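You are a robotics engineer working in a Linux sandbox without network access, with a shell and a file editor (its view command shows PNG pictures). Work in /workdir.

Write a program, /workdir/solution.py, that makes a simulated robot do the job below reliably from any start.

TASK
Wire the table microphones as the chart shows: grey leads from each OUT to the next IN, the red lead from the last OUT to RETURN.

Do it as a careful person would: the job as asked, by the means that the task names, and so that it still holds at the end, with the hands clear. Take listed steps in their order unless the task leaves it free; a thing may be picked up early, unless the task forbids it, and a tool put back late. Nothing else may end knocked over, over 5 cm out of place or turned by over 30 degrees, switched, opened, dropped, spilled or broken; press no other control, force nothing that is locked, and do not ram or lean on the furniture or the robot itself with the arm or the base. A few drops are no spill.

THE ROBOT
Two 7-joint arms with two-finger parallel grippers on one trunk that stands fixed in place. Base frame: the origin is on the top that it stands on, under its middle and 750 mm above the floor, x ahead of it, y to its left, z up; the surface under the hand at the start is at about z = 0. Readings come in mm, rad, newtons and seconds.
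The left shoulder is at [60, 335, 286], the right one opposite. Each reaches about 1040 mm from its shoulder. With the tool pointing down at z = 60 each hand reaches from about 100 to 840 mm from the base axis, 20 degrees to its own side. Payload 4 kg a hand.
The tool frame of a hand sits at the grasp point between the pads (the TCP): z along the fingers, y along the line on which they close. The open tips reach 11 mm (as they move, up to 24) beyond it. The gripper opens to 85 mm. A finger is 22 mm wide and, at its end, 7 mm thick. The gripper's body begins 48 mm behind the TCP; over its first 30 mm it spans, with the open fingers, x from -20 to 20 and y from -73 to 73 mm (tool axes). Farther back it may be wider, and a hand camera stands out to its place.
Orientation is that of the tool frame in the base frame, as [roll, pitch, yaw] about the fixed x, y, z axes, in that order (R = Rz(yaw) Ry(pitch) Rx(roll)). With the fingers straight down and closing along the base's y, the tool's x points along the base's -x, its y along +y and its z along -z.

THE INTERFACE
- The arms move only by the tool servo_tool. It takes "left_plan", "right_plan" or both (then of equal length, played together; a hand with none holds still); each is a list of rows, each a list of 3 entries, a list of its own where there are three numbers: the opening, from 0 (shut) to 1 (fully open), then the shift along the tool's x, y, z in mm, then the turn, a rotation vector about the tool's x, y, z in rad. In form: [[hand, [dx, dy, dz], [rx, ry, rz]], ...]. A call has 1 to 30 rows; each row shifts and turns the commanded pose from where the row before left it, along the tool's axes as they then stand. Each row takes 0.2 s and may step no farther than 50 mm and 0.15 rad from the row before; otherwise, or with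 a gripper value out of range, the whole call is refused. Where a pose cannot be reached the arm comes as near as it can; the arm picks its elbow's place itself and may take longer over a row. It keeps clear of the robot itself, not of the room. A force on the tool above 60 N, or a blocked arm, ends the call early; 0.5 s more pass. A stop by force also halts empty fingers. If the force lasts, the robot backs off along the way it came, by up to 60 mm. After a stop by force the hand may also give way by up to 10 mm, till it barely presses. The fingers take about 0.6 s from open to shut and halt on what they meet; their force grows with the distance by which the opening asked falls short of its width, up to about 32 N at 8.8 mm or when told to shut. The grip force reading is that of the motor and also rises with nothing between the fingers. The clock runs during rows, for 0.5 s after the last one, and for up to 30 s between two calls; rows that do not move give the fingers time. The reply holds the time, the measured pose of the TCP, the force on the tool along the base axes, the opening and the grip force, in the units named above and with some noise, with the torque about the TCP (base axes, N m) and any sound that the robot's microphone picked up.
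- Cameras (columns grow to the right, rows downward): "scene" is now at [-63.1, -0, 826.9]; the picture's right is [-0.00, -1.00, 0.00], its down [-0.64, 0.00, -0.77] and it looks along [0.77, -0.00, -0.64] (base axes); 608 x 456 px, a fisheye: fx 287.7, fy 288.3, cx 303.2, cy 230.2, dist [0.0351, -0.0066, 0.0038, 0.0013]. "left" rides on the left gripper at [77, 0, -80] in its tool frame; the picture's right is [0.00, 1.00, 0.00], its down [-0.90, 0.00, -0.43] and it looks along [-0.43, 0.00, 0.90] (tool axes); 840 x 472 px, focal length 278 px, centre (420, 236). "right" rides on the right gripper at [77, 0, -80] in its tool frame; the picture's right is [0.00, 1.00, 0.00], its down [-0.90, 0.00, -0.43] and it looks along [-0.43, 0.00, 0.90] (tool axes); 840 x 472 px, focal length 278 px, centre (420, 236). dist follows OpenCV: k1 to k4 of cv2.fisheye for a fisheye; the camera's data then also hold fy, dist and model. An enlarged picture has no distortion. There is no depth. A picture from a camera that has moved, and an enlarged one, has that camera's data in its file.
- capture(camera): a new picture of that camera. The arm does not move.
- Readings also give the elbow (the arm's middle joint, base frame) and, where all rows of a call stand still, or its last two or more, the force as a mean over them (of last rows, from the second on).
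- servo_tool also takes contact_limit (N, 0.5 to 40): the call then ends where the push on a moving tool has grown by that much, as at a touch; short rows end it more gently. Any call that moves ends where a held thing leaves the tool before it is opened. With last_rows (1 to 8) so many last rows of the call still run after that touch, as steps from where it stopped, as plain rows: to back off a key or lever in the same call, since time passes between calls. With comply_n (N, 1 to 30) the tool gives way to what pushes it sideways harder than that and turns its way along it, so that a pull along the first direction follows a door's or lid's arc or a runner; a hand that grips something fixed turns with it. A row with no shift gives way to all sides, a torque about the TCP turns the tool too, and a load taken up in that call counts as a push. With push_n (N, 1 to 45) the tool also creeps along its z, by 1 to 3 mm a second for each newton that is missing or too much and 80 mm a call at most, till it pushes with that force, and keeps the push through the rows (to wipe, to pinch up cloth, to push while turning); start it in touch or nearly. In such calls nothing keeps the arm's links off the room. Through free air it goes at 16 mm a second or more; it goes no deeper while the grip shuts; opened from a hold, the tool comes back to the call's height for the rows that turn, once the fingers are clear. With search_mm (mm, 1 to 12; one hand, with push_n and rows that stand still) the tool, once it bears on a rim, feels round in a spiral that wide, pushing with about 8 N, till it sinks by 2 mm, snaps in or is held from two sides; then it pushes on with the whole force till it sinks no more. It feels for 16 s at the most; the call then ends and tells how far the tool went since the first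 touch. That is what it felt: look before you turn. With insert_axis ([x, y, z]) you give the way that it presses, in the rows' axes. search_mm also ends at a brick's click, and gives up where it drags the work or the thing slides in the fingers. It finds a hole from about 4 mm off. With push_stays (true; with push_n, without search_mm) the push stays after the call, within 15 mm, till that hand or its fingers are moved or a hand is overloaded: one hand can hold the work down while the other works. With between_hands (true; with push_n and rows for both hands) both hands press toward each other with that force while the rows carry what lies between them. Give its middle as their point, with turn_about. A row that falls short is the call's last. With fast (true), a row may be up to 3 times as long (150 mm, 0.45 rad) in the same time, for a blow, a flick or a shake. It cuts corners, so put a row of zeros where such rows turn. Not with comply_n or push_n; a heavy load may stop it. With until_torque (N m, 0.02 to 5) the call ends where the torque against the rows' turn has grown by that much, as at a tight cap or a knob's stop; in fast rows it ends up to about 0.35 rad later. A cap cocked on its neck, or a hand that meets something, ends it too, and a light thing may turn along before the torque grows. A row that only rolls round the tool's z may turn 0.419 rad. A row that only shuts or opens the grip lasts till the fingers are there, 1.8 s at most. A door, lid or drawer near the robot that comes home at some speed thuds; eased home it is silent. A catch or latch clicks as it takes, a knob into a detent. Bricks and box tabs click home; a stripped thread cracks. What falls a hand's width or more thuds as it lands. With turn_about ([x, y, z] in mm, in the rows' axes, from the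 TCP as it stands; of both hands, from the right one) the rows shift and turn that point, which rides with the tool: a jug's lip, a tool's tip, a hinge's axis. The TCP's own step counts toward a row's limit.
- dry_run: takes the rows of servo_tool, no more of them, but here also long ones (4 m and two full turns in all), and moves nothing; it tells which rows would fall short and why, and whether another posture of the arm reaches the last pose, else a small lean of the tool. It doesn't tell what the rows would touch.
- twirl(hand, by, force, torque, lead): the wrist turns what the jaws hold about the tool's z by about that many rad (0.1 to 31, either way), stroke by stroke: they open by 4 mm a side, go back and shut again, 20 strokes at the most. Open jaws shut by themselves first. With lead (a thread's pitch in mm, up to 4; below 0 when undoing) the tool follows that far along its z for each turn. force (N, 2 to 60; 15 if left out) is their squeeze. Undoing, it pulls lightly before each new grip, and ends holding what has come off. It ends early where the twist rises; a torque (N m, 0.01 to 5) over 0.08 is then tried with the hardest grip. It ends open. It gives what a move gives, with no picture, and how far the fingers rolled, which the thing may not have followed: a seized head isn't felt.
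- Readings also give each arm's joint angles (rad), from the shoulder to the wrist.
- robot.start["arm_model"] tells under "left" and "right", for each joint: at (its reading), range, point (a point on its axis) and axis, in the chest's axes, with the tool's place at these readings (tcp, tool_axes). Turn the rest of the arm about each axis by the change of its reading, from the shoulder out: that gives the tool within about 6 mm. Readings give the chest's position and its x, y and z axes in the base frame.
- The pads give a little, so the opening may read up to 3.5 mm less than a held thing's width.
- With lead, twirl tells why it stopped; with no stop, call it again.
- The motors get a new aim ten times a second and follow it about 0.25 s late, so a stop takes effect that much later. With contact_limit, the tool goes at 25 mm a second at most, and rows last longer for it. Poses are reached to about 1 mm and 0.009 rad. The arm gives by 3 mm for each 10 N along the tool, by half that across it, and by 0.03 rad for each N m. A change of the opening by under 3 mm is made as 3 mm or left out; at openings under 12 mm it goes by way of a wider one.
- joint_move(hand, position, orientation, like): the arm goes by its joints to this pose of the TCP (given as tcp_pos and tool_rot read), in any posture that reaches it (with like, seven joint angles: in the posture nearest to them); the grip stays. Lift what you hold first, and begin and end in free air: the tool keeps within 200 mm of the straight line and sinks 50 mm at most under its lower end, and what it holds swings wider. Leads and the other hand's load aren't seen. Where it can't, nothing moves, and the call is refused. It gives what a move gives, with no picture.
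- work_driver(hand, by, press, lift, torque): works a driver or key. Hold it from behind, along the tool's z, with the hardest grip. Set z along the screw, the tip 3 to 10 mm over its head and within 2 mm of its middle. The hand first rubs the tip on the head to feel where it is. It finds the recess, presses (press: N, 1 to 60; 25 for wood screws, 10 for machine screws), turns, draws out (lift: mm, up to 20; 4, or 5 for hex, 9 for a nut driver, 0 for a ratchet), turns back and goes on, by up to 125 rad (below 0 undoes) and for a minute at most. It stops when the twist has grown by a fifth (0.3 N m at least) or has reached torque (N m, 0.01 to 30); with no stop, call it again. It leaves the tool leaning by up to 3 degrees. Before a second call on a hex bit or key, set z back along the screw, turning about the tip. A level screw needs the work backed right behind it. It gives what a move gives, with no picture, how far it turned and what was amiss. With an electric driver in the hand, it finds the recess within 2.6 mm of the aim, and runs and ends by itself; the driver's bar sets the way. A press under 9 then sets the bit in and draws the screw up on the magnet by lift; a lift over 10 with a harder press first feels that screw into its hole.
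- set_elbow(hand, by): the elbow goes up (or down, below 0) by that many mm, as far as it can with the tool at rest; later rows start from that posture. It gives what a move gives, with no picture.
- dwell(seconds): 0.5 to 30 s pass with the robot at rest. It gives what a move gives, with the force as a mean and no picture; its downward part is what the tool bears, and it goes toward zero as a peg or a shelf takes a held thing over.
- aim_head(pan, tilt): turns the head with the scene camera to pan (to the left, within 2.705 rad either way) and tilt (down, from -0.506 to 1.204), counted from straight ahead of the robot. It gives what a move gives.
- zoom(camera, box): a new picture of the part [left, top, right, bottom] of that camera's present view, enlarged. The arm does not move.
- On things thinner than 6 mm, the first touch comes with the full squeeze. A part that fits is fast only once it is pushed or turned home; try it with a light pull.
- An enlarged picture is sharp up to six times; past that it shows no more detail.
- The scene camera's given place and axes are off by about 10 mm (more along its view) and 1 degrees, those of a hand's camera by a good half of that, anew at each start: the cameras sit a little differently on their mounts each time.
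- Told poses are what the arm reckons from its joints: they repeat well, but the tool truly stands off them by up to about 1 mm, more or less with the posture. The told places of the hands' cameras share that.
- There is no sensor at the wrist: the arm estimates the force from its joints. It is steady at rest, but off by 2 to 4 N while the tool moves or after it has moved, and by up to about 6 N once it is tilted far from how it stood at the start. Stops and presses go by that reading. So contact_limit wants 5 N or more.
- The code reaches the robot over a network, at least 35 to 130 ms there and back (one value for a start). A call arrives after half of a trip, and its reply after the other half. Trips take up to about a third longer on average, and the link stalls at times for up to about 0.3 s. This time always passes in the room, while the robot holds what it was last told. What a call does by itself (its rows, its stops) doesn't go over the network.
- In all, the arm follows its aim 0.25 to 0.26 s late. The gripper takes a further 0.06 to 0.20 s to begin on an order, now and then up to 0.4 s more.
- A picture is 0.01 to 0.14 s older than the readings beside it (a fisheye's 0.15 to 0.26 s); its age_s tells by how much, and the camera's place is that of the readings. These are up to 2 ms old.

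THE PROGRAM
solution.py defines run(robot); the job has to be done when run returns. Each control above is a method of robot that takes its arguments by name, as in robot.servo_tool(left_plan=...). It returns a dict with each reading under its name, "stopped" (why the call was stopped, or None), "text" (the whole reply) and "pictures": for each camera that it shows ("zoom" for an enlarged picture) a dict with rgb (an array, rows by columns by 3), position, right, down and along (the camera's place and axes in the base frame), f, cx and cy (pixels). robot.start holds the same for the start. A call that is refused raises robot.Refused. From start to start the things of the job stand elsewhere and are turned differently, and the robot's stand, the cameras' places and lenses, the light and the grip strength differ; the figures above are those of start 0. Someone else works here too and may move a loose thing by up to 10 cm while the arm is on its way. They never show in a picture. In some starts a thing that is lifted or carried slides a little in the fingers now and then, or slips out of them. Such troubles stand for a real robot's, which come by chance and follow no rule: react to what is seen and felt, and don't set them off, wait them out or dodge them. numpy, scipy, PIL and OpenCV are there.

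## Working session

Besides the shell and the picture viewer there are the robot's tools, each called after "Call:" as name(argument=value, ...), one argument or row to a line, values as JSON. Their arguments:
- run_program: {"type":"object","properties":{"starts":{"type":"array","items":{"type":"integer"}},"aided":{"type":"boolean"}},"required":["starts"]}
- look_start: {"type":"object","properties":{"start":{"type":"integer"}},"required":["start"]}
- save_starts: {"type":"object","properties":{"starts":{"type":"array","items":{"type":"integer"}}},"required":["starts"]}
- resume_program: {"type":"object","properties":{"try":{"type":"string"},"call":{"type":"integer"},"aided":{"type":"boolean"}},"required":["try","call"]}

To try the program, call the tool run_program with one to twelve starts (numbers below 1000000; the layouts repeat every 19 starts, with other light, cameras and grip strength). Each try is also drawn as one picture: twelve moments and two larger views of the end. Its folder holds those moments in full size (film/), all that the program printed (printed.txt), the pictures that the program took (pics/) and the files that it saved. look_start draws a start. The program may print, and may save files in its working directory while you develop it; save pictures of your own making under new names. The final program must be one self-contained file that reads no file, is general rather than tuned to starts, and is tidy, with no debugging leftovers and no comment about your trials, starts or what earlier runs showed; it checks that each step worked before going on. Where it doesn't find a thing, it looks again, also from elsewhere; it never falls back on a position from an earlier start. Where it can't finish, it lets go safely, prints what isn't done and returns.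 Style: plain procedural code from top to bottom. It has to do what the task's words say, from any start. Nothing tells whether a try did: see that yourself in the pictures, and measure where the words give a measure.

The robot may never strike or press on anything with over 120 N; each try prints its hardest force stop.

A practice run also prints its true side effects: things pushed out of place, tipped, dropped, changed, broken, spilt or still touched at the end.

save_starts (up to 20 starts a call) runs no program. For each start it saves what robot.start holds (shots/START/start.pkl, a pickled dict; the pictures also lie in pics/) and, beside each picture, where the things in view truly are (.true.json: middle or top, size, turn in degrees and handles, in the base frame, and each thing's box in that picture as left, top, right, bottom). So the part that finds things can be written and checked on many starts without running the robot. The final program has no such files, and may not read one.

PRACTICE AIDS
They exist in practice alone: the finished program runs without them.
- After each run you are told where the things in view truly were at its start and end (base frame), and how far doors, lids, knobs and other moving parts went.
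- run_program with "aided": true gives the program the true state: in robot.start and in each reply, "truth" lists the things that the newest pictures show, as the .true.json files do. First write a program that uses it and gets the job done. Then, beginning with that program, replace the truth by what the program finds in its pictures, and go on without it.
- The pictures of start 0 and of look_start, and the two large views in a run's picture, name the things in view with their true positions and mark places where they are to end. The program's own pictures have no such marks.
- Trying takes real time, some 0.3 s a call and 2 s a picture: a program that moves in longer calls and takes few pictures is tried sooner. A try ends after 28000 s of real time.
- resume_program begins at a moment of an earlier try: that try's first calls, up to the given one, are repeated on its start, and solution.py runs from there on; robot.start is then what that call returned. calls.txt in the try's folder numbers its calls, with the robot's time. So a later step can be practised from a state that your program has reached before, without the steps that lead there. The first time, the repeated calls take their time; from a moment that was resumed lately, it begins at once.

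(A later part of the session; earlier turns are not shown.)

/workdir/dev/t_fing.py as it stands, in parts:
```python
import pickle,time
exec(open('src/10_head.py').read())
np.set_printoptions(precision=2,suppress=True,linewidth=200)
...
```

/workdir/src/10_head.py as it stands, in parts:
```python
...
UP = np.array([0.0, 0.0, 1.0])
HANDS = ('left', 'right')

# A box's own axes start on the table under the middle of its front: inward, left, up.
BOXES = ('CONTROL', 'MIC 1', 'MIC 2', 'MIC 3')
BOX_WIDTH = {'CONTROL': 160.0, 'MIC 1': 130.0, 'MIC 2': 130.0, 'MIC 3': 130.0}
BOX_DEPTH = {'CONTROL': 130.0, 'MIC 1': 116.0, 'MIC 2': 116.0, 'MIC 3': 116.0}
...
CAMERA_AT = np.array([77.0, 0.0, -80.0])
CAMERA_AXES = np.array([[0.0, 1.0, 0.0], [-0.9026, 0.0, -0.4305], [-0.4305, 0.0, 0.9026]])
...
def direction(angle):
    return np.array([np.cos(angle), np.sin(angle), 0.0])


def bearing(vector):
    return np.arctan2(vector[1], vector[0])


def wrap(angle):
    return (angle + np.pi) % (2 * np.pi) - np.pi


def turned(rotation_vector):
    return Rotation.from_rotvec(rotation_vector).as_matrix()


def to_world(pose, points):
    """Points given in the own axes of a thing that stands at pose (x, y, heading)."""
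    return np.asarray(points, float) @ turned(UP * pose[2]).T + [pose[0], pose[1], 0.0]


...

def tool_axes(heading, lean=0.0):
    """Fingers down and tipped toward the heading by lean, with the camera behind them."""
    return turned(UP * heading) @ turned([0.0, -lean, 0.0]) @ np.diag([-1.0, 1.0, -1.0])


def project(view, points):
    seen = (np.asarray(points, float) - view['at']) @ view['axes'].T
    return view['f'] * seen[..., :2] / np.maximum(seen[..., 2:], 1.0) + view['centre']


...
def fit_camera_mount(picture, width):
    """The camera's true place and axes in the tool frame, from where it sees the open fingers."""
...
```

View /workdir/pics/a.png

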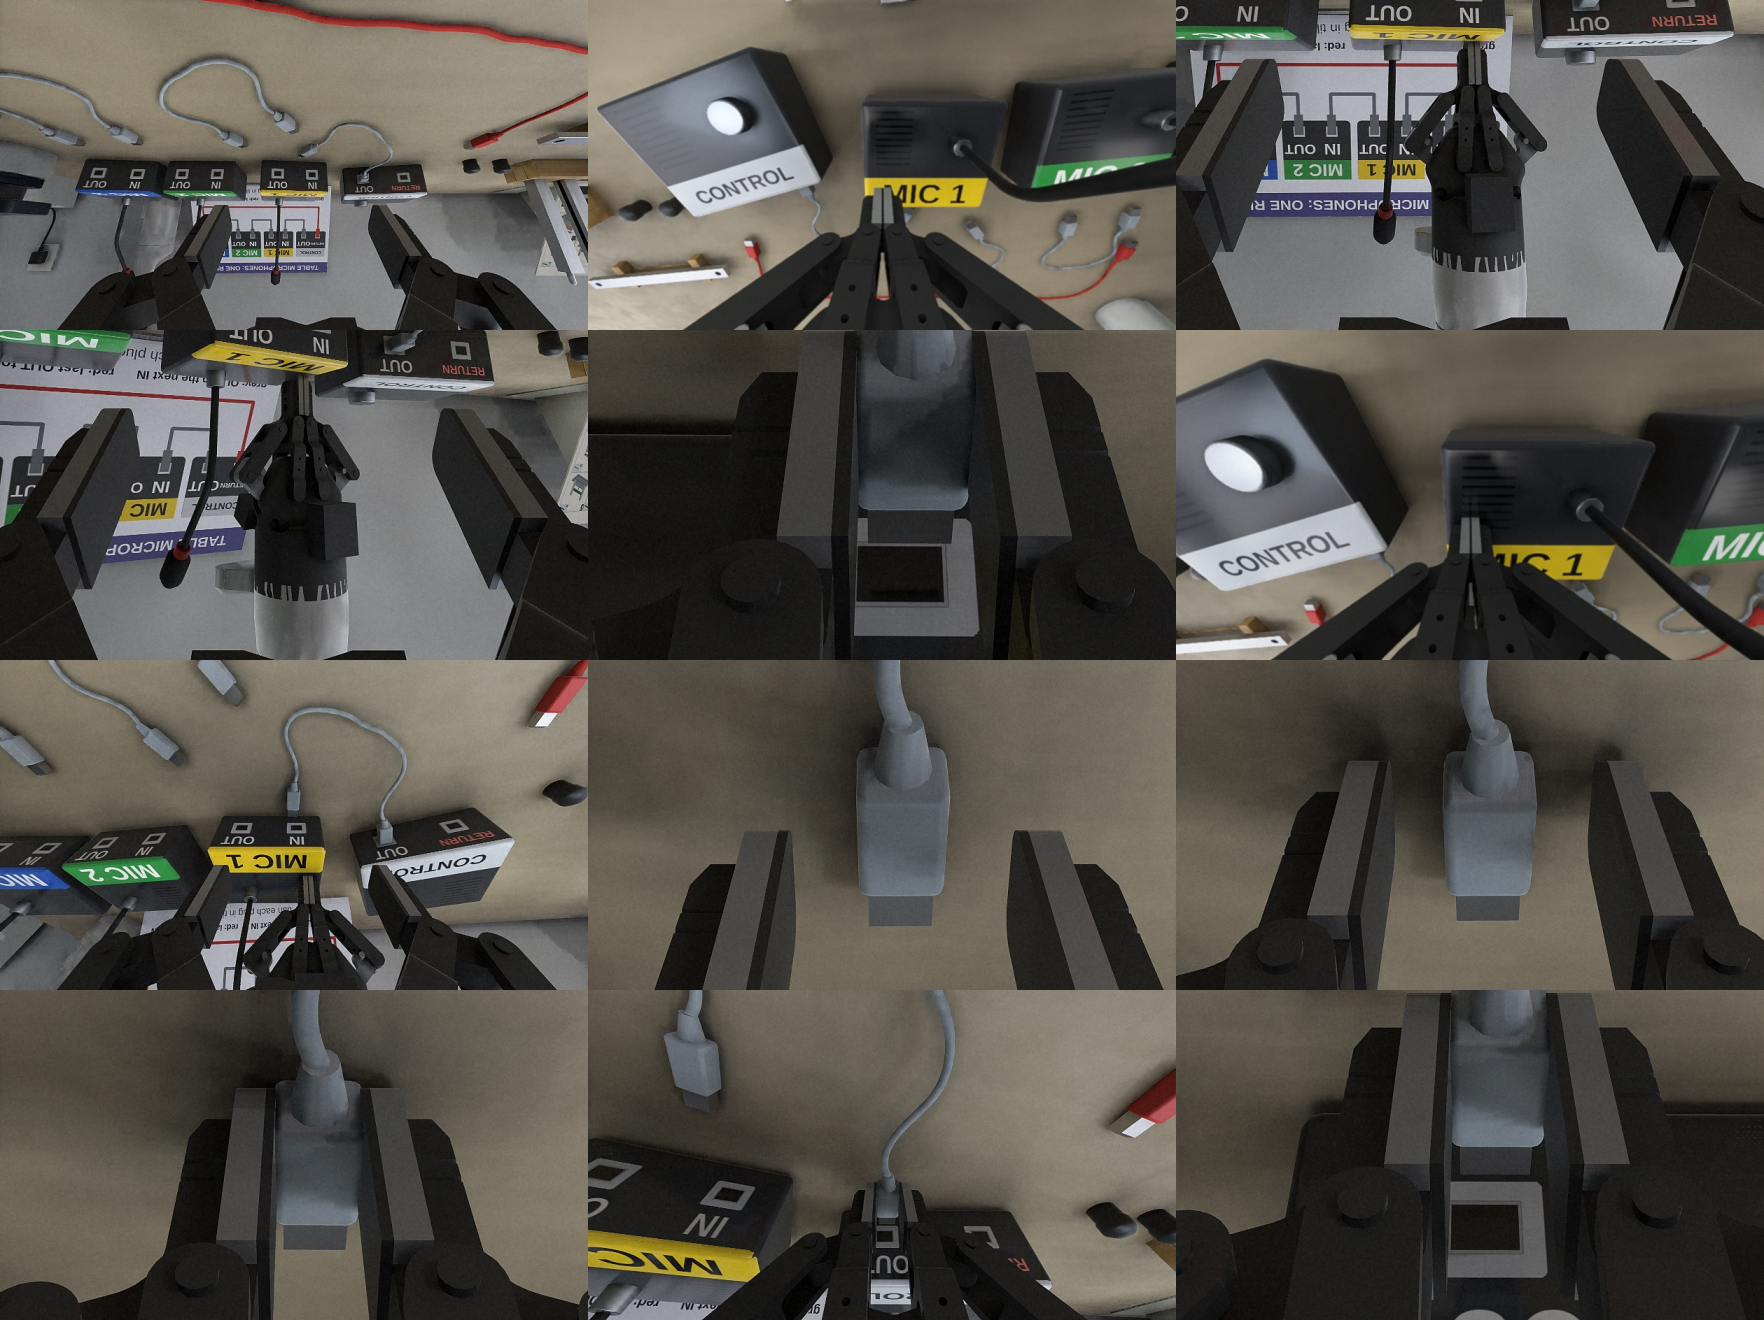

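```bash
cd /workdir && python - <<'E'
import re
s=open('src/10_head.py').read()
s=s.replace('''def tool_axes(heading, lean=0.0):
    """Fingers down and tipped toward the heading by lean, with the camera behind them."""
    return turned(UP * heading) @ turned([0.0, -lean, 0.0]) @ np.diag([-1.0, 1.0, -1.0])
''','''def tool_axes(stance):
    """A stance is a hand's (x, y, z, heading, lean, roll).

    The fingers point down, with the camera behind them; lean tips them toward the heading, roll to its left.
    """
    return Rotation.from_euler('ZXY', [stance[3], stance[5], -stance[4]]).as_matrix() * [-1.0, 1.0, -1.0]


def stance_with(tool_point, place, heading, lean=0.0, roll=0.0):
    """The stance that brings a point of the tool frame to a place."""
    stance = np.r_[place, heading, lean, roll]
    stance[:3] -= tool_axes(stance) @ tool_point
    return stance


def shifted(stance, shift):
    return stance + np.r_[shift, 0.0, 0.0, 0.0]
''')
open('src/10_head.py','w').write(s)
E
cat > src/30_move.py <<'E'


# ---------------------------------------------------------------- moving the arms

def order(rig, control, **arguments):
    rig['reply'] = getattr(rig['robot'], control)(**arguments)
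    return rig['reply']


def reading(rig, hand, name):
    return np.array(rig['reply'][hand + '_' + name], float)


def stance_of(rig, hand):
    axes = Rotation.from_euler('xyz', reading(rig, hand, 'tool_rot')).as_matrix()
    heading, roll, pitch = Rotation.from_matrix(axes * [-1.0, 1.0, -1.0]).as_euler('ZXY')
    return np.r_[reading(rig, hand, 'tcp_pos'), heading, -pitch, roll]


def between(stances, step, turn):
    """The stances with as many between them as keep each step this small."""
    steps = [stances[0]]
    for start, end in zip(stances, stances[1:]):
        count = max(np.linalg.norm((end - start)[:3]) / step, np.abs(end - start)[3:].sum() / turn, 1)
        steps += list(np.linspace(start, end, int(np.ceil(count)) + 1)[1:])
    return steps


def rows_for(stances, opening):
    rows = []
    for start, end in zip(stances, stances[1:]):
        back = tool_axes(start).T
        rows.append([opening, (back @ (end - start)[:3]).tolist(),
                     Rotation.from_matrix(back @ tool_axes(end)).as_rotvec().tolist()])
    return rows


def chained(start, stances, laps=0):
    """The stances after the start, each turned to by the short way but for the laps added to the first."""
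    stances = np.array([start, *stances])
    stances[:, 3] = np.unwrap(stances[:, 3])
    stances[1:, 3] += 2 * np.pi * laps
    return stances


def move(rig, hand, stances, step=45.0, rest=0, laps=0, **options):
    """Pass through the stances and stand still for some rows; tells whether nothing stopped the hand."""
    steps = between(chained(stance_of(rig, hand), stances, laps), step, min(0.14, step / 150))
    rows = rows_for(steps + steps[-1:] * rest, rig['opening'][hand])
    for first in range(0, len(rows), 30):
        if order(rig, 'servo_tool', **{hand + '_plan': rows[first:first + 30]}, **options)['stopped']:
            return False
    return True


def set_fingers(rig, hand, opening):
    rig['opening'][hand] = opening
    order(rig, 'servo_tool', **{hand + '_plan': [[opening, [0, 0, 0], [0, 0, 0]]] * 2})


def laps_to(rig, hand, stance):
    """The whole turns that keep the wrist off its stop, which lies where the heading is that of the arm."""
    now = stance_of(rig, hand)
    shoulder = np.array(rig['robot'].start['arm_model'][hand]['point'][1])
    arm_now, arm_then = [bearing(each[:3] - WRIST * tool_axes(each)[:, 2] - shoulder) for each in (now, stance)]
    wound = np.pi - SIDE[hand] * reading(rig, hand, 'joint angles')[6]
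    swing = (stance[3] - arm_then) % (2 * np.pi) - wound + wrap(arm_then - arm_now)
    return int(round((swing - wrap(stance[3] - now[3])) / (2 * np.pi)))


def look(rig, hand, target, span):
    """An enlarged picture that spans so many mm at the target, with the camera's place."""
    stance = stance_of(rig, hand)
    at, axes = rig['mount'][hand]
    view = {'at': stance[:3] + tool_axes(stance) @ at, 'axes': axes @ tool_axes(stance).T}
    whole = rig['robot'].start['pictures'][hand]
    size = np.array(whole['rgb'].shape[1::-1], float)
    middle = project({**view, 'f': whole['f'], 'centre': size / 2}, target)
    part = size * np.clip(whole['f'] * span / ((target - view['at']) @ view['axes'][2]) / size[0], 1 / 6, 1)
    corner = np.clip(middle - part / 2, 0, size - part)
    picture = rig['robot'].zoom(camera=hand, box=[*corner, *(corner + part)])['pictures']['zoom']
    return {**view, 'f': picture['f'], 'centre': np.array([picture['cx'], picture['cy']]) - 0.5,
            'rgb': picture['rgb'], 'stance': stance}
E
python - <<'E'
s=open('/workdir/src/10_head.py').read()
s=s.replace("HANDS = ('left', 'right')\n","HANDS = ('left', 'right')\nSIDE = {'left': 1.0, 'right': -1.0}\nWRIST = 310.0\nCRUISE = 330.0\n")
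open('/workdir/src/10_head.py','w').write(s)
E
cat > dev/e8.py <<'E'

import pickle
LOG = []
def run(robot):
    rig = {'robot': robot, 'reply': robot.start, 'opening': {'left': 1.0, 'right': 1.0}, 'mount': {}}
    for hand in HANDS:
        s = stance_of(rig, hand)
        up = s.copy(); up[2] = max(s[2], CRUISE)
        move(rig, hand, [up, np.array([330, SIDE[hand] * 280, 400, 0, 0, 0])])
    order(rig, 'aim_head', pan=0.0, tilt=1.0)
    r = robot.zoom(camera='scene', box=[104, 60, 504, 360])
    LOG.append(dict(tag='scene', pic=r['pictures']['zoom'], truth=r['truth']))
    r = robot.capture(camera='scene')
    LOG.append(dict(tag='scene_full', pic=r['pictures']['scene'], truth=r['truth']))
    P = []
    for n in ('contr', 'yellow', 'green', 'blue'):
        t = [t for t in r['truth'] if t['name'].startswith(n)][0]
        h = np.radians(t['yaw'] + 90)
        P.append(np.r_[(np.array(t['centre']) - (65 if n == 'contr' else 82.5) * direction(h))[:2], h])
    P = np.array(P)
    h = bearing(P[3, :2] - P[0, :2]) + np.pi / 2
    row = np.r_[P[:, :2].mean(0), h]
    hand = 'left'
    top = np.r_[to_world(row, [-200, 0, CRUISE]), h, 0, 0]
    move(rig, hand, [top], laps=laps_to(rig, hand, top))
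    move(rig, hand, [np.r_[to_world(row, [-200, 0, 90]), h, 0, 0]], rest=2)
    pic = robot.zoom(camera=hand, box=[220, 230, 620, 455])['pictures']['zoom']
    LOG.append(dict(tag='fingers', pic=pic, w=float(reading(rig, hand, 'grip_width'))))
    m = fit_camera_mount(pic, float(reading(rig, hand, 'grip_width')))
    print('mount', m and m[0].round(1))
    rig['mount'][hand] = m or (CAMERA_AT, CAMERA_AXES)
    for k, side in enumerate((170, -170, 0)):
        s = stance_with(CAMERA_AT, to_world(row, [-250, side, 400 if k < 2 else 300]), h, 0.15)
        move(rig, hand, [s], rest=2)
        e = stance_of(rig, hand)
        print((e - s)[:3].round(), reading(rig, hand, 'elbow').round(), reading(rig, hand, 'joint angles')[6])
        v = look(rig, hand, to_world(row, [-115, side, 0]), 760 if k < 2 else 620)
        LOG.append(dict(tag='survey', view=v))
    pickle.dump(dict(log=LOG, boxes=P, row=row), open('log.pkl', 'wb'))
E
cat src/10_head.py src/30_move.py dev/e8.py > solution.py && python -c "import solution"
```

```text
(no output)
```

Call:
run_program(
  starts=[0,1,2,3,4,5,6,7,8,9],
  aided=true,
)

```text
start 0: the program crashed; ended at 5 s after 5 calls; force stops 0; side effects: none; picture: runs/010_start0/film.png
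truly, at the start (base frame, mm): short grey lead middle [541.0, 98.0, 3.0]; grey plug middle [591.0, 24.0, 7.0], turned -176.0 degrees; grey plug middle [501.0, 18.0, 7.0], turned -176.0 degrees; short grey lead middle [387.0, 139.0, 3.0]; grey plug middle [466.0, 96.0, 7.0], turned -149.0 degrees; grey plug middle [389.0, 49.0, 7.0], turned -149.0 degrees; short grey lead middle [200.0, 137.0, 3.0]; grey plug middle [243.0, 61.0, 7.0], turned -178.0 degrees; grey plug middle [153.0, 58.0, 7.0], turned -178.0 degrees; long red lead middle [459.0, 207.0, 2.0]; red plug middle [754.0, 43.0, 7.0], turned 172.0 degrees; red plug middle [130.0, 131.0, 7.0], turned 172.0 degrees; green table microphone middle [296.0, -133.0, 126.0], turned 179.0 degrees; yellow table microphone middle [467.0, -134.0, 126.0], turned 172.0 degrees; wiring chart middle [376.0, -333.0, 133.0], turned 179.0 degrees; blue table microphone middle [138.0, -127.0, 126.0], turned 173.0 degrees
truly, at the end (base frame, mm): short grey lead middle [541.0, 98.0, 3.0]; grey plug middle [591.0, 24.0, 7.0], turned -176.0 degrees; grey plug middle [501.0, 18.0, 7.0], turned -176.0 degrees; short grey lead middle [387.0, 139.0, 3.0]; grey plug middle [466.0, 96.0, 7.0], turned -149.0 degrees; grey plug middle [389.0, 49.0, 7.0], turned -149.0 degrees; short grey lead middle [200.0, 137.0, 3.0]; grey plug middle [243.0, 61.0, 7.0], turned -178.0 degrees; grey plug middle [153.0, 58.0, 7.0], turned -178.0 degrees; long red lead middle [459.0, 207.0, 2.0]; red plug middle [754.0, 43.0, 7.0], turned 172.0 degrees; red plug middle [130.0, 131.0, 7.0], turned 172.0 degrees; wiring chart middle [376.0, -333.0, 133.0], turned 179.0 degrees; green table microphone middle [296.0, -133.0, 126.0], turned 179.0 degrees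; yellow table microphone middle [467.0, -134.0, 126.0], turned 172.0 degrees; blue table microphone middle [138.0, -127.0, 126.0], turned 173.0 degrees
Traceback (most recent call last):
  File "solution.py", line 308, in run
    t = [t for t in r['truth'] if t['name'].startswith(n)][0]
        ~~~~~~~~~~~~~~~~~~~~~~~~~~~~~~~~~~~~~~~~~~~~~~~~~~^^^
IndexError: list index out of range

start 1: the program crashed; ended at 5 s after 5 calls; force stops 0; side effects: none; picture: runs/010_start1/film.png
truly, at the start (base frame, mm): short grey lead middle [585.0, 112.0, 3.0]; grey plug middle [607.0, 26.0, 7.0], turned 164.0 degrees; grey plug middle [520.0, 50.0, 7.0], turned 164.0 degrees; short grey lead middle [409.0, 91.0, 3.0]; grey plug middle [451.0, 12.0, 7.0], turned 178.0 degrees; grey plug middle [361.0, 15.0, 7.0], turned 178.0 degrees; short grey lead middle [173.0, 113.0, 3.0]; grey plug middle [242.0, 56.0, 7.0], turned -159.0 degrees; grey plug middle [158.0, 25.0, 7.0], turned -159.0 degrees; long red lead middle [442.0, 249.0, 2.0]; red plug middle [766.0, 155.0, 7.0], turned -175.0 degrees; red plug middle [138.0, 102.0, 7.0], turned -175.0 degrees; yellow table microphone middle [480.0, -149.0, 126.0], turned -179.0 degrees; wiring chart middle [397.0, -339.0, 133.0], turned -180.0 degrees; green table microphone middle [307.0, -144.0, 126.0], turned -179.0 degrees; control unit middle [678.0, -145.0, 39.0], turned -165.0 degrees
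truly, at the end (base frame, mm): short grey lead middle [585.0, 112.0, 3.0]; grey plug middle [607.0, 26.0, 7.0], turned 164.0 degrees; grey plug middle [520.0, 50.0, 7.0], turned 164.0 degrees; short grey lead middle [409.0, 91.0, 3.0]; grey plug middle [451.0, 12.0, 7.0], turned 178.0 degrees; grey plug middle [361.0, 15.0, 7.0], turned 178.0 degrees; short grey lead middle [173.0, 113.0, 3.0]; grey plug middle [242.0, 56.0, 7.0], turned -159.0 degrees; grey plug middle [158.0, 25.0, 7.0], turned -159.0 degrees; long red lead middle [442.0, 249.0, 2.0]; red plug middle [766.0, 155.0, 7.0], turned -175.0 degrees; red plug middle [138.0, 102.0, 7.0], turned -175.0 degrees; wiring chart middle [397.0, -339.0, 133.0], turned -180.0 degrees; green table microphone middle [307.0, -144.0, 126.0], turned -179.0 degrees; yellow table microphone middle [480.0, -149.0, 126.0], turned -179.0 degrees; blue table microphone middle [140.0, -147.0, 126.0], turned 174.0 degrees
Traceback (most recent call last):
  File "solution.py", line 308, in run
    t = [t for t in r['truth'] if t['name'].startswith(n)][0]
        ~~~~~~~~~~~~~~~~~~~~~~~~~~~~~~~~~~~~~~~~~~~~~~~~~~^^^
IndexError: list index out of range

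start 2: the program crashed; ended at 6 s after 5 calls; force stops 0; side effects: none; picture: runs/010_start2/film.png
truly, at the start (base frame, mm): short grey lead middle [227.0, 162.0, 3.0]; grey plug middle [278.0, 235.0, 7.0], turned -65.0 degrees; grey plug middle [316.0, 153.0, 7.0], turned -65.0 degrees; short grey lead middle [233.0, 18.0, 3.0]; grey plug middle [314.0, 56.0, 7.0], turned -95.0 degrees; grey plug middle [306.0, -34.0, 7.0], turned -95.0 degrees; short grey lead middle [172.0, -191.0, 3.0]; grey plug middle [254.0, -156.0, 7.0], turned -97.0 degrees; grey plug middle [244.0, -245.0, 7.0], turned -97.0 degrees; long red lead middle [328.0, -108.0, 4.0]; red plug middle [360.0, 210.0, 7.0], turned -85.0 degrees; red plug middle [418.0, -417.0, 7.0], turned -85.0 degrees; green table microphone middle [488.0, -147.0, 126.0], turned -90.0 degrees; blue table microphone middle [488.0, -322.0, 126.0], turned -89.0 degrees; control unit middle [488.0, 225.0, 39.0], turned -80.0 degrees; yellow table microphone middle [477.0, 24.0, 126.0], turned -95.0 degrees
truly, at the end (base frame, mm): short grey lead middle [227.0, 162.0, 3.0]; grey plug middle [278.0, 235.0, 7.0], turned -65.0 degrees; grey plug middle [316.0, 153.0, 7.0], turned -65.0 degrees; short grey lead middle [233.0, 18.0, 3.0]; grey plug middle [314.0, 56.0, 7.0], turned -95.0 degrees; grey plug middle [306.0, -34.0, 7.0], turned -95.0 degrees; short grey lead middle [172.0, -191.0, 3.0]; grey plug middle [254.0, -156.0, 7.0], turned -97.0 degrees; grey plug middle [244.0, -245.0, 7.0], turned -97.0 degrees; long red lead middle [328.0, -108.0, 4.0]; red plug middle [360.0, 210.0, 7.0], turned -85.0 degrees; red plug middle [418.0, -417.0, 7.0], turned -85.0 degrees; grooved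 post middle [430.0, 515.0, 114.0], turned 90.0 degrees; blue table microphone middle [488.0, -322.0, 126.0], turned -89.0 degrees; control unit middle [488.0, 225.0, 39.0], turned -80.0 degrees; black knob middle [410.0, 375.0, 13.0], turned 90.0 degrees
Traceback (most recent call last):
  File "solution.py", line 308, in run
    t = [t for t in r['truth'] if t['name'].startswith(n)][0]
        ~~~~~~~~~~~~~~~~~~~~~~~~~~~~~~~~~~~~~~~~~~~~~~~~~~^^^
IndexError: list index out of range

start 3: the program crashed; ended at 6 s after 5 calls; force stops 0; side effects: none; picture: runs/010_start3/film.png
truly, at the start (base frame, mm): short grey lead middle [646.0, 109.0, 3.0]; grey plug middle [638.0, 20.0, 7.0], turned 145.0 degrees; grey plug middle [565.0, 73.0, 7.0], turned 145.0 degrees; short grey lead middle [405.0, 99.0, 3.0]; grey plug middle [416.0, 10.0, 7.0], turned 157.0 degrees; grey plug middle [333.0, 46.0, 7.0], turned 157.0 degrees; short grey lead middle [198.0, 156.0, 3.0]; grey plug middle [275.0, 111.0, 7.0], turned -151.0 degrees; grey plug middle [197.0, 67.0, 7.0], turned -151.0 degrees; long red lead middle [417.0, 196.0, 2.0]; red plug middle [703.0, 16.0, 7.0], turned 169.0 degrees; red plug middle [85.0, 138.0, 7.0], turned 169.0 degrees; wiring chart middle [410.0, -331.0, 133.0], turned -179.0 degrees; yellow table microphone middle [489.0, -139.0, 126.0], turned -175.0 degrees; green table microphone middle [303.0, -138.0, 126.0], turned 177.0 degrees; control unit middle [664.0, -130.0, 39.0], turned -180.0 degrees
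truly, at the end (base frame, mm): short grey lead middle [646.0, 109.0, 3.0]; grey plug middle [638.0, 20.0, 7.0], turned 145.0 degrees; grey plug middle [565.0, 73.0, 7.0], turned 145.0 degrees; short grey lead middle [405.0, 99.0, 3.0]; grey plug middle [416.0, 10.0, 7.0], turned 157.0 degrees; grey plug middle [333.0, 46.0, 7.0], turned 157.0 degrees; short grey lead middle [198.0, 156.0, 3.0]; grey plug middle [275.0, 111.0, 7.0], turned -151.0 degrees; grey plug middle [197.0, 67.0, 7.0], turned -151.0 degrees; long red lead middle [417.0, 196.0, 2.0]; red plug middle [703.0, 16.0, 7.0], turned 169.0 degrees; red plug middle [85.0, 138.0, 7.0], turned 169.0 degrees; wiring chart middle [410.0, -331.0, 133.0], turned -179.0 degrees; green table microphone middle [303.0, -138.0, 126.0], turned 177.0 degrees; yellow table microphone middle [489.0, -139.0, 126.0], turned -175.0 degrees; blue table microphone middle [134.0, -133.0, 126.0], turned 174.0 degrees
Traceback (most recent call last):
  File "solution.py", line 308, in run
    t = [t for t in r['truth'] if t['name'].startswith(n)][0]
        ~~~~~~~~~~~~~~~~~~~~~~~~~~~~~~~~~~~~~~~~~~~~~~~~~~^^^
IndexError: list index out of range

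start 4: the program crashed; ended at 6 s after 5 calls; force stops 0; side effects: none; picture: runs/010_start4/film.png
truly, at the start (base frame, mm): short grey lead middle [573.0, 80.0, 3.0]; grey plug middle [632.0, 13.0, 7.0], turned -169.0 degrees; grey plug middle [544.0, -4.0, 7.0], turned -169.0 degrees; short grey lead middle [460.0, 127.0, 3.0]; grey plug middle [466.0, 38.0, 7.0], turned 153.0 degrees; grey plug middle [385.0, 78.0, 7.0], turned 153.0 degrees; short grey lead middle [243.0, 161.0, 4.0]; grey plug middle [311.0, 102.0, 7.0], turned -160.0 degrees; grey plug middle [226.0, 73.0, 7.0], turned -161.0 degrees; long red lead middle [419.0, 162.0, 3.0]; red plug middle [737.0, 47.0, 7.0], turned -179.0 degrees; red plug middle [107.0, 34.0, 7.0], turned -179.0 degrees; green table microphone middle [289.0, -144.0, 126.0], turned 174.0 degrees; yellow table microphone middle [469.0, -147.0, 126.0], turned 178.0 degrees; wiring chart middle [400.0, -335.0, 133.0], turned 180.0 degrees; blue table microphone middle [132.0, -127.0, 126.0], turned 180.0 degrees
truly, at the end (base frame, mm): short grey lead middle [573.0, 80.0, 3.0]; grey plug middle [632.0, 13.0, 7.0], turned -169.0 degrees; grey plug middle [544.0, -4.0, 7.0], turned -169.0 degrees; short grey lead middle [460.0, 127.0, 3.0]; grey plug middle [466.0, 38.0, 7.0], turned 153.0 degrees; grey plug middle [385.0, 78.0, 7.0], turned 153.0 degrees; short grey lead middle [243.0, 161.0, 4.0]; grey plug middle [311.0, 102.0, 7.0], turned -160.0 degrees; grey plug middle [226.0, 73.0, 7.0], turned -161.0 degrees; long red lead middle [419.0, 162.0, 3.0]; red plug middle [737.0, 47.0, 7.0], turned -179.0 degrees; red plug middle [107.0, 34.0, 7.0], turned -179.0 degrees; wiring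 chart middle [400.0, -335.0, 133.0], turned 180.0 degrees; green table microphone middle [289.0, -144.0, 126.0], turned 174.0 degrees; yellow table microphone middle [469.0, -147.0, 126.0], turned 178.0 degrees; blue table microphone middle [132.0, -127.0, 126.0], turned 180.0 degrees
Traceback (most recent call last):
  File "solution.py", line 308, in run
    t = [t for t in r['truth'] if t['name'].startswith(n)][0]
        ~~~~~~~~~~~~~~~~~~~~~~~~~~~~~~~~~~~~~~~~~~~~~~~~~~^^^
IndexError: list index out of range

start 5: the program crashed; ended at 6 s after 5 calls; force stops 0; side effects: none; picture: runs/010_start5/film.png
truly, at the start (base frame, mm): short grey lead middle [644.0, 84.0, 3.0]; grey plug middle [669.0, -2.0, 7.0], turned 166.0 degrees; grey plug middle [582.0, 19.0, 7.0], turned 166.0 degrees; short grey lead middle [426.0, 162.0, 3.0]; grey plug middle [464.0, 81.0, 7.0], turned 175.0 degrees; grey plug middle [374.0, 88.0, 7.0], turned 175.0 degrees; short grey lead middle [161.0, 95.0, 3.0]; grey plug middle [228.0, 39.0, 7.0], turned -157.0 degrees; grey plug middle [145.0, 4.0, 7.0], turned -157.0 degrees; long red lead middle [417.0, 199.0, 2.0]; red plug middle [725.0, 63.0, 7.0], turned 177.0 degrees; red plug middle [96.0, 93.0, 7.0], turned 177.0 degrees; green table microphone middle [297.0, -134.0, 126.0], turned -177.0 degrees; yellow table microphone middle [456.0, -140.0, 126.0], turned -176.0 degrees; wiring chart middle [413.0, -331.0, 133.0], turned 179.0 degrees; blue table microphone middle [131.0, -133.0, 126.0], turned -178.0 degrees
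truly, at the end (base frame, mm): short grey lead middle [644.0, 84.0, 3.0]; grey plug middle [669.0, -2.0, 7.0], turned 166.0 degrees; grey plug middle [582.0, 19.0, 7.0], turned 166.0 degrees; short grey lead middle [426.0, 162.0, 3.0]; grey plug middle [464.0, 81.0, 7.0], turned 175.0 degrees; grey plug middle [374.0, 88.0, 7.0], turned 175.0 degrees; short grey lead middle [161.0, 95.0, 3.0]; grey plug middle [228.0, 39.0, 7.0], turned -157.0 degrees; grey plug middle [145.0, 4.0, 7.0], turned -157.0 degrees; long red lead middle [417.0, 199.0, 2.0]; red plug middle [725.0, 63.0, 7.0], turned 177.0 degrees; red plug middle [96.0, 93.0, 7.0], turned 177.0 degrees; wiring chart middle [413.0, -331.0, 133.0], turned 179.0 degrees; green table microphone middle [297.0, -134.0, 126.0], turned -177.0 degrees; yellow table microphone middle [456.0, -140.0, 126.0], turned -176.0 degrees; blue table microphone middle [131.0, -133.0, 126.0], turned -178.0 degrees
Traceback (most recent call last):
  File "solution.py", line 308, in run
    t = [t for t in r['truth'] if t['name'].startswith(n)][0]
        ~~~~~~~~~~~~~~~~~~~~~~~~~~~~~~~~~~~~~~~~~~~~~~~~~~^^^
IndexError: list index out of range

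start 6: the program crashed; ended at 5 s after 5 calls; force stops 0; side effects: none; picture: runs/010_start6/film.png
truly, at the start (base frame, mm): short grey lead middle [583.0, 114.0, 3.0]; grey plug middle [618.0, 32.0, 7.0], turned 173.0 degrees; grey plug middle [529.0, 43.0, 7.0], turned 173.0 degrees; short grey lead middle [452.0, 141.0, 4.0]; grey plug middle [454.0, 49.0, 7.0], turned 153.0 degrees; grey plug middle [378.0, 97.0, 7.0], turned 153.0 degrees; short grey lead middle [258.0, 80.0, 3.0]; grey plug middle [300.0, 1.0, 7.0], turned 178.0 degrees; grey plug middle [210.0, 5.0, 7.0], turned 178.0 degrees; long red lead middle [383.0, 159.0, 3.0]; red plug middle [687.0, 17.0, 7.0], turned 176.0 degrees; red plug middle [58.0, 58.0, 7.0], turned 176.0 degrees; yellow table microphone middle [475.0, -151.0, 126.0], turned 176.0 degrees; wiring chart middle [400.0, -335.0, 133.0], turned 180.0 degrees; green table microphone middle [320.0, -131.0, 126.0], turned -177.0 degrees; control unit middle [645.0, -129.0, 39.0], turned -175.0 degrees
truly, at the end (base frame, mm): short grey lead middle [583.0, 114.0, 3.0]; grey plug middle [618.0, 32.0, 7.0], turned 173.0 degrees; grey plug middle [529.0, 43.0, 7.0], turned 173.0 degrees; short grey lead middle [452.0, 141.0, 4.0]; grey plug middle [454.0, 49.0, 7.0], turned 153.0 degrees; grey plug middle [378.0, 97.0, 7.0], turned 153.0 degrees; short grey lead middle [258.0, 80.0, 3.0]; grey plug middle [300.0, 1.0, 7.0], turned 178.0 degrees; grey plug middle [210.0, 5.0, 7.0], turned 178.0 degrees; long red lead middle [383.0, 159.0, 3.0]; red plug middle [687.0, 17.0, 7.0], turned 176.0 degrees; red plug middle [58.0, 58.0, 7.0], turned 176.0 degrees; wiring chart middle [400.0, -335.0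, 133.0], turned 180.0 degrees; green table microphone middle [320.0, -131.0, 126.0], turned -177.0 degrees; yellow table microphone middle [475.0, -151.0, 126.0], turned 176.0 degrees; blue table microphone middle [148.0, -136.0, 126.0], turned 179.0 degrees
Traceback (most recent call last):
  File "solution.py", line 308, in run
    t = [t for t in r['truth'] if t['name'].startswith(n)][0]
        ~~~~~~~~~~~~~~~~~~~~~~~~~~~~~~~~~~~~~~~~~~~~~~~~~~^^^
IndexError: list index out of range

start 7: the program crashed; ended at 5 s after 5 calls; force stops 0; side effects: none; picture: runs/010_start7/film.png
truly, at the start (base frame, mm): short grey lead middle [625.0, 68.0, 3.0]; grey plug middle [671.0, -9.0, 7.0], turned -179.0 degrees; grey plug middle [581.0, -10.0, 7.0], turned -179.0 degrees; short grey lead middle [415.0, 69.0, 3.0]; grey plug middle [451.0, -12.0, 7.0], turned 174.0 degrees; grey plug middle [362.0, -3.0, 7.0], turned 174.0 degrees; short grey lead middle [266.0, 154.0, 3.0]; grey plug middle [313.0, 78.0, 7.0], turned -178.0 degrees; grey plug middle [223.0, 75.0, 7.0], turned -178.0 degrees; long red lead middle [457.0, 254.0, 2.0]; red plug middle [751.0, 87.0, 7.0], turned 171.0 degrees; red plug middle [128.0, 181.0, 7.0], turned 171.0 degrees; wiring chart middle [408.0, -333.0, 133.0], turned 179.0 degrees; yellow table microphone middle [475.0, -138.0, 126.0], turned 180.0 degrees; green table microphone middle [314.0, -140.0, 126.0], turned -176.0 degrees; control unit middle [648.0, -118.0, 39.0], turned 179.0 degrees
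truly, at the end (base frame, mm): short grey lead middle [625.0, 68.0, 3.0]; grey plug middle [671.0, -9.0, 7.0], turned -179.0 degrees; grey plug middle [581.0, -10.0, 7.0], turned -179.0 degrees; short grey lead middle [415.0, 69.0, 3.0]; grey plug middle [451.0, -12.0, 7.0], turned 174.0 degrees; grey plug middle [362.0, -3.0, 7.0], turned 174.0 degrees; short grey lead middle [266.0, 154.0, 3.0]; grey plug middle [313.0, 78.0, 7.0], turned -178.0 degrees; grey plug middle [223.0, 75.0, 7.0], turned -178.0 degrees; long red lead middle [457.0, 254.0, 2.0]; red plug middle [751.0, 87.0, 7.0], turned 171.0 degrees; red plug middle [128.0, 181.0, 7.0], turned 171.0 degrees; wiring chart middle [408.0, -333.0, 133.0], turned 179.0 degrees; green table microphone middle [314.0, -140.0, 126.0], turned -176.0 degrees; yellow table microphone middle [475.0, -138.0, 126.0], turned 180.0 degrees; blue table microphone middle [142.0, -144.0, 126.0], turned -173.0 degrees
Traceback (most recent call last):
  File "solution.py", line 308, in run
    t = [t for t in r['truth'] if t['name'].startswith(n)][0]
        ~~~~~~~~~~~~~~~~~~~~~~~~~~~~~~~~~~~~~~~~~~~~~~~~~~^^^
IndexError: list index out of range

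start 8: the program crashed; ended at 6 s after 5 calls; force stops 0; side effects: none; picture: runs/010_start8/film.png
truly, at the start (base frame, mm): short grey lead middle [598.0, 90.0, 3.0]; grey plug middle [663.0, 28.0, 7.0], turned -164.0 degrees; grey plug middle [576.0, 4.0, 7.0], turned -164.0 degrees; short grey lead middle [374.0, 91.0, 3.0]; grey plug middle [448.0, 41.0, 7.0], turned -154.0 degrees; grey plug middle [367.0, 2.0, 7.0], turned -154.0 degrees; short grey lead middle [225.0, 84.0, 3.0]; grey plug middle [286.0, 18.0, 7.0], turned -167.0 degrees; grey plug middle [198.0, -2.0, 7.0], turned -167.0 degrees; long red lead middle [408.0, 187.0, 2.0]; red plug middle [738.0, 116.0, 7.0], turned -171.0 degrees; red plug middle [116.0, 19.0, 7.0], turned -171.0 degrees; wiring chart middle [400.0, -335.0, 133.0], turned 180.0 degrees; yellow table microphone middle [475.0, -128.0, 126.0], turned 177.0 degrees; green table microphone middle [303.0, -138.0, 126.0], turned 180.0 degrees; control unit middle [664.0, -138.0, 39.0], turned 174.0 degrees
truly, at the end (base frame, mm): short grey lead middle [598.0, 90.0, 3.0]; grey plug middle [663.0, 28.0, 7.0], turned -164.0 degrees; grey plug middle [576.0, 4.0, 7.0], turned -164.0 degrees; short grey lead middle [374.0, 91.0, 3.0]; grey plug middle [448.0, 41.0, 7.0], turned -154.0 degrees; grey plug middle [367.0, 2.0, 7.0], turned -154.0 degrees; short grey lead middle [225.0, 84.0, 3.0]; grey plug middle [286.0, 18.0, 7.0], turned -167.0 degrees; grey plug middle [198.0, -2.0, 7.0], turned -167.0 degrees; long red lead middle [408.0, 187.0, 2.0]; red plug middle [738.0, 116.0, 7.0], turned -171.0 degrees; red plug middle [116.0, 19.0, 7.0], turned -171.0 degrees; wiring chart middle [400.0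, -335.0, 133.0], turned 180.0 degrees; green table microphone middle [303.0, -138.0, 126.0], turned 180.0 degrees; yellow table microphone middle [475.0, -128.0, 126.0], turned 177.0 degrees; blue table microphone middle [144.0, -144.0, 126.0], turned 173.0 degrees
Traceback (most recent call last):
  File "solution.py", line 308, in run
    t = [t for t in r['truth'] if t['name'].startswith(n)][0]
        ~~~~~~~~~~~~~~~~~~~~~~~~~~~~~~~~~~~~~~~~~~~~~~~~~~^^^
IndexError: list index out of range

start 9: the program crashed; ended at 5 s after 5 calls; force stops 0; side effects: none; picture: runs/010_start9/film.png
truly, at the start (base frame, mm): short grey lead middle [535.0, 68.0, 3.0]; grey plug middle [578.0, -11.0, 7.0], turned 179.0 degrees; grey plug middle [488.0, -9.0, 7.0], turned 179.0 degrees; short grey lead middle [363.0, 100.0, 3.0]; grey plug middle [438.0, 51.0, 7.0], turned -153.0 degrees; grey plug middle [357.0, 11.0, 7.0], turned -153.0 degrees; short grey lead middle [212.0, 77.0, 3.0]; grey plug middle [256.0, -1.0, 7.0], turned 179.0 degrees; grey plug middle [166.0, 0.0, 7.0], turned 180.0 degrees; long red lead middle [415.0, 138.0, 2.0]; red plug middle [714.0, -19.0, 7.0], turned 173.0 degrees; red plug middle [88.0, 53.0, 7.0], turned 173.0 degrees; wiring chart middle [398.0, -331.0, 133.0], turned 179.0 degrees; yellow table microphone middle [470.0, -146.0, 126.0], turned 178.0 degrees; green table microphone middle [309.0, -136.0, 126.0], turned -178.0 degrees; control unit middle [652.0, -134.0, 39.0], turned 179.0 degrees
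truly, at the end (base frame, mm): short grey lead middle [535.0, 68.0, 3.0]; grey plug middle [578.0, -11.0, 7.0], turned 179.0 degrees; grey plug middle [488.0, -9.0, 7.0], turned 179.0 degrees; short grey lead middle [363.0, 100.0, 3.0]; grey plug middle [438.0, 51.0, 7.0], turned -153.0 degrees; grey plug middle [357.0, 11.0, 7.0], turned -153.0 degrees; short grey lead middle [212.0, 77.0, 3.0]; grey plug middle [256.0, -1.0, 7.0], turned 179.0 degrees; grey plug middle [166.0, 0.0, 7.0], turned 180.0 degrees; long red lead middle [415.0, 138.0, 2.0]; red plug middle [714.0, -19.0, 7.0], turned 173.0 degrees; red plug middle [88.0, 53.0, 7.0], turned 173.0 degrees; wiring chart middle [398.0, -331.0, 133.0], turned 179.0 degrees; green table microphone middle [309.0, -136.0, 126.0], turned -178.0 degrees; yellow table microphone middle [470.0, -146.0, 126.0], turned 178.0 degrees; blue table microphone middle [154.0, -140.0, 126.0], turned 178.0 degrees
Traceback (most recent call last):
  File "solution.py", line 308, in run
    t = [t for t in r['truth'] if t['name'].startswith(n)][0]
        ~~~~~~~~~~~~~~~~~~~~~~~~~~~~~~~~~~~~~~~~~~~~~~~~~~^^^
IndexError: list index out of range
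```

```bash
cd /workdir && ls runs/010_start0/pics; cat runs/010_start0/pics/004_zoom.json; python - <<'E'
import cv2,numpy as np
ims=[cv2.imread(f'runs/010_start{s}/pics/004_zoom.png') for s in (0,2,3,4,5,9)]
cv2.imwrite('pics/a.png',np.vstack([np.hstack(ims[i:i+3]) for i in range(0,6,3)]))
E
```

```text
000_left.json
000_left.png
000_right.json
000_right.png
000_scene.json
000_scene.png
004_zoom.json
004_zoom.png
005_scene.json
005_scene.png
{"position": [-82.2, -0.0, 799.8], "right": [-0.0008, -1.0, 0.0], "down": [-0.8421, 0.0007, -0.5394], "along": [0.5394, -0.0004, -0.8421], "f": 323.9, "cx": 302.1, "cy": 340.4, "age_s": 0.187}[ WARN:0@0.021] global loadsave.cpp:275 findDecoder imread_('runs/010_start2/pics/004_zoom.png'): can't open/read file: check file path/integrity
[ WARN:0@0.021] global loadsave.cpp:275 findDecoder imread_('runs/010_start3/pics/004_zoom.png'): can't open/read file: check file path/integrity
[ WARN:0@0.021] global loadsave.cpp:275 findDecoder imread_('runs/010_start4/pics/004_zoom.png'): can't open/read file: check file path/integrity
[ WARN:0@0.021] global loadsave.cpp:275 findDecoder imread_('runs/010_start5/pics/004_zoom.png'): can't open/read file: check file path/integrity
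Traceback (most recent call last):
  File "<stdin>", line 3, in <module>
ValueError: all the input arrays must have same number of dimensions, but the array at index 0 has 3 dimension(s) and the array at index 1 has 1 dimension(s)
```

View /workdir/pics/a.png

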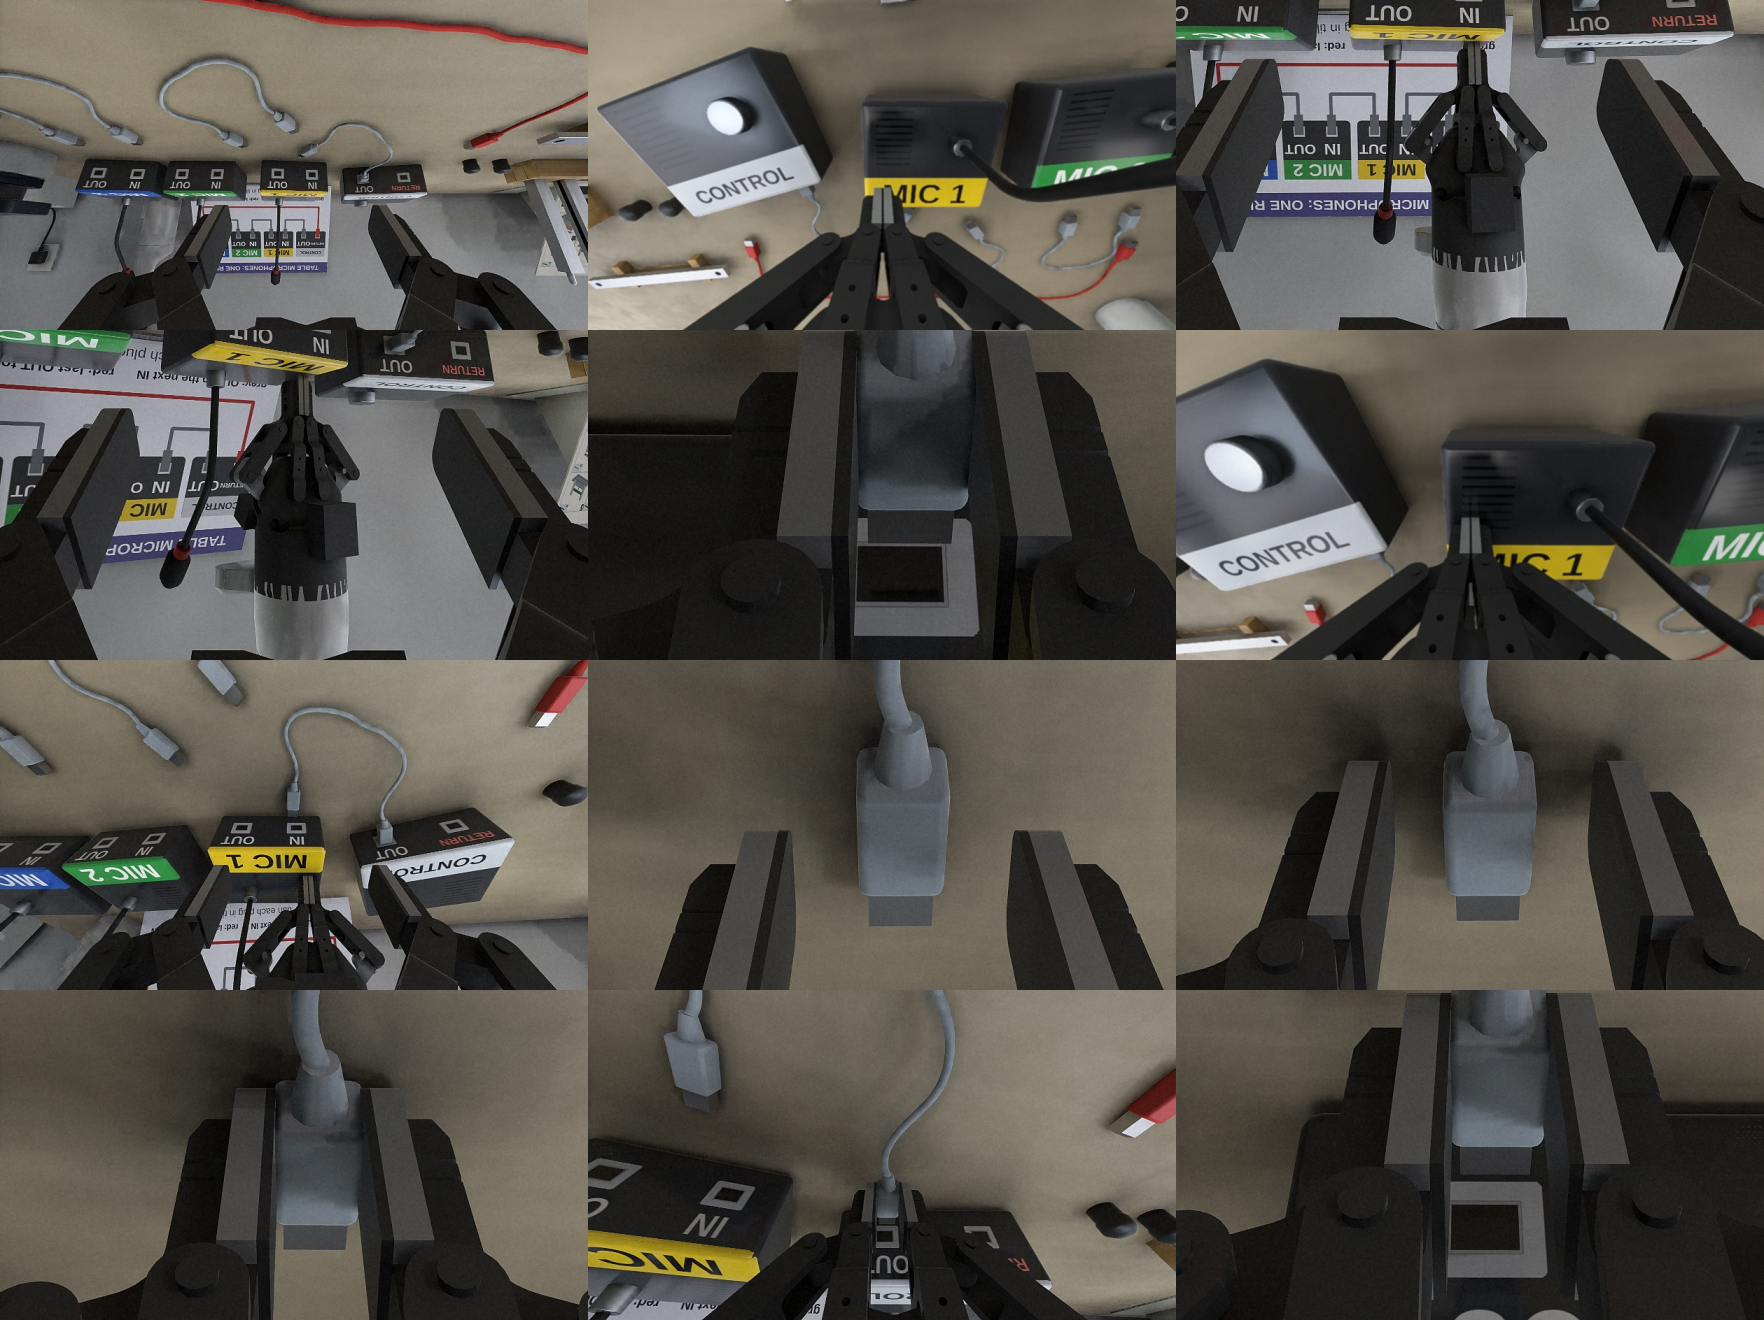

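```bash
cd /workdir && rm pics/a.png; python - <<'E'
import cv2,numpy as np,glob
ims=[cv2.imread(glob.glob(f'runs/010_start{s}/pics/*_zoom.png')[0]) for s in (0,2,3,4,5,9)]
cv2.imwrite('pics/b.png',np.vstack([np.hstack(ims[i:i+3]) for i in range(0,6,3)]))
E
```

```text
(no output)
```

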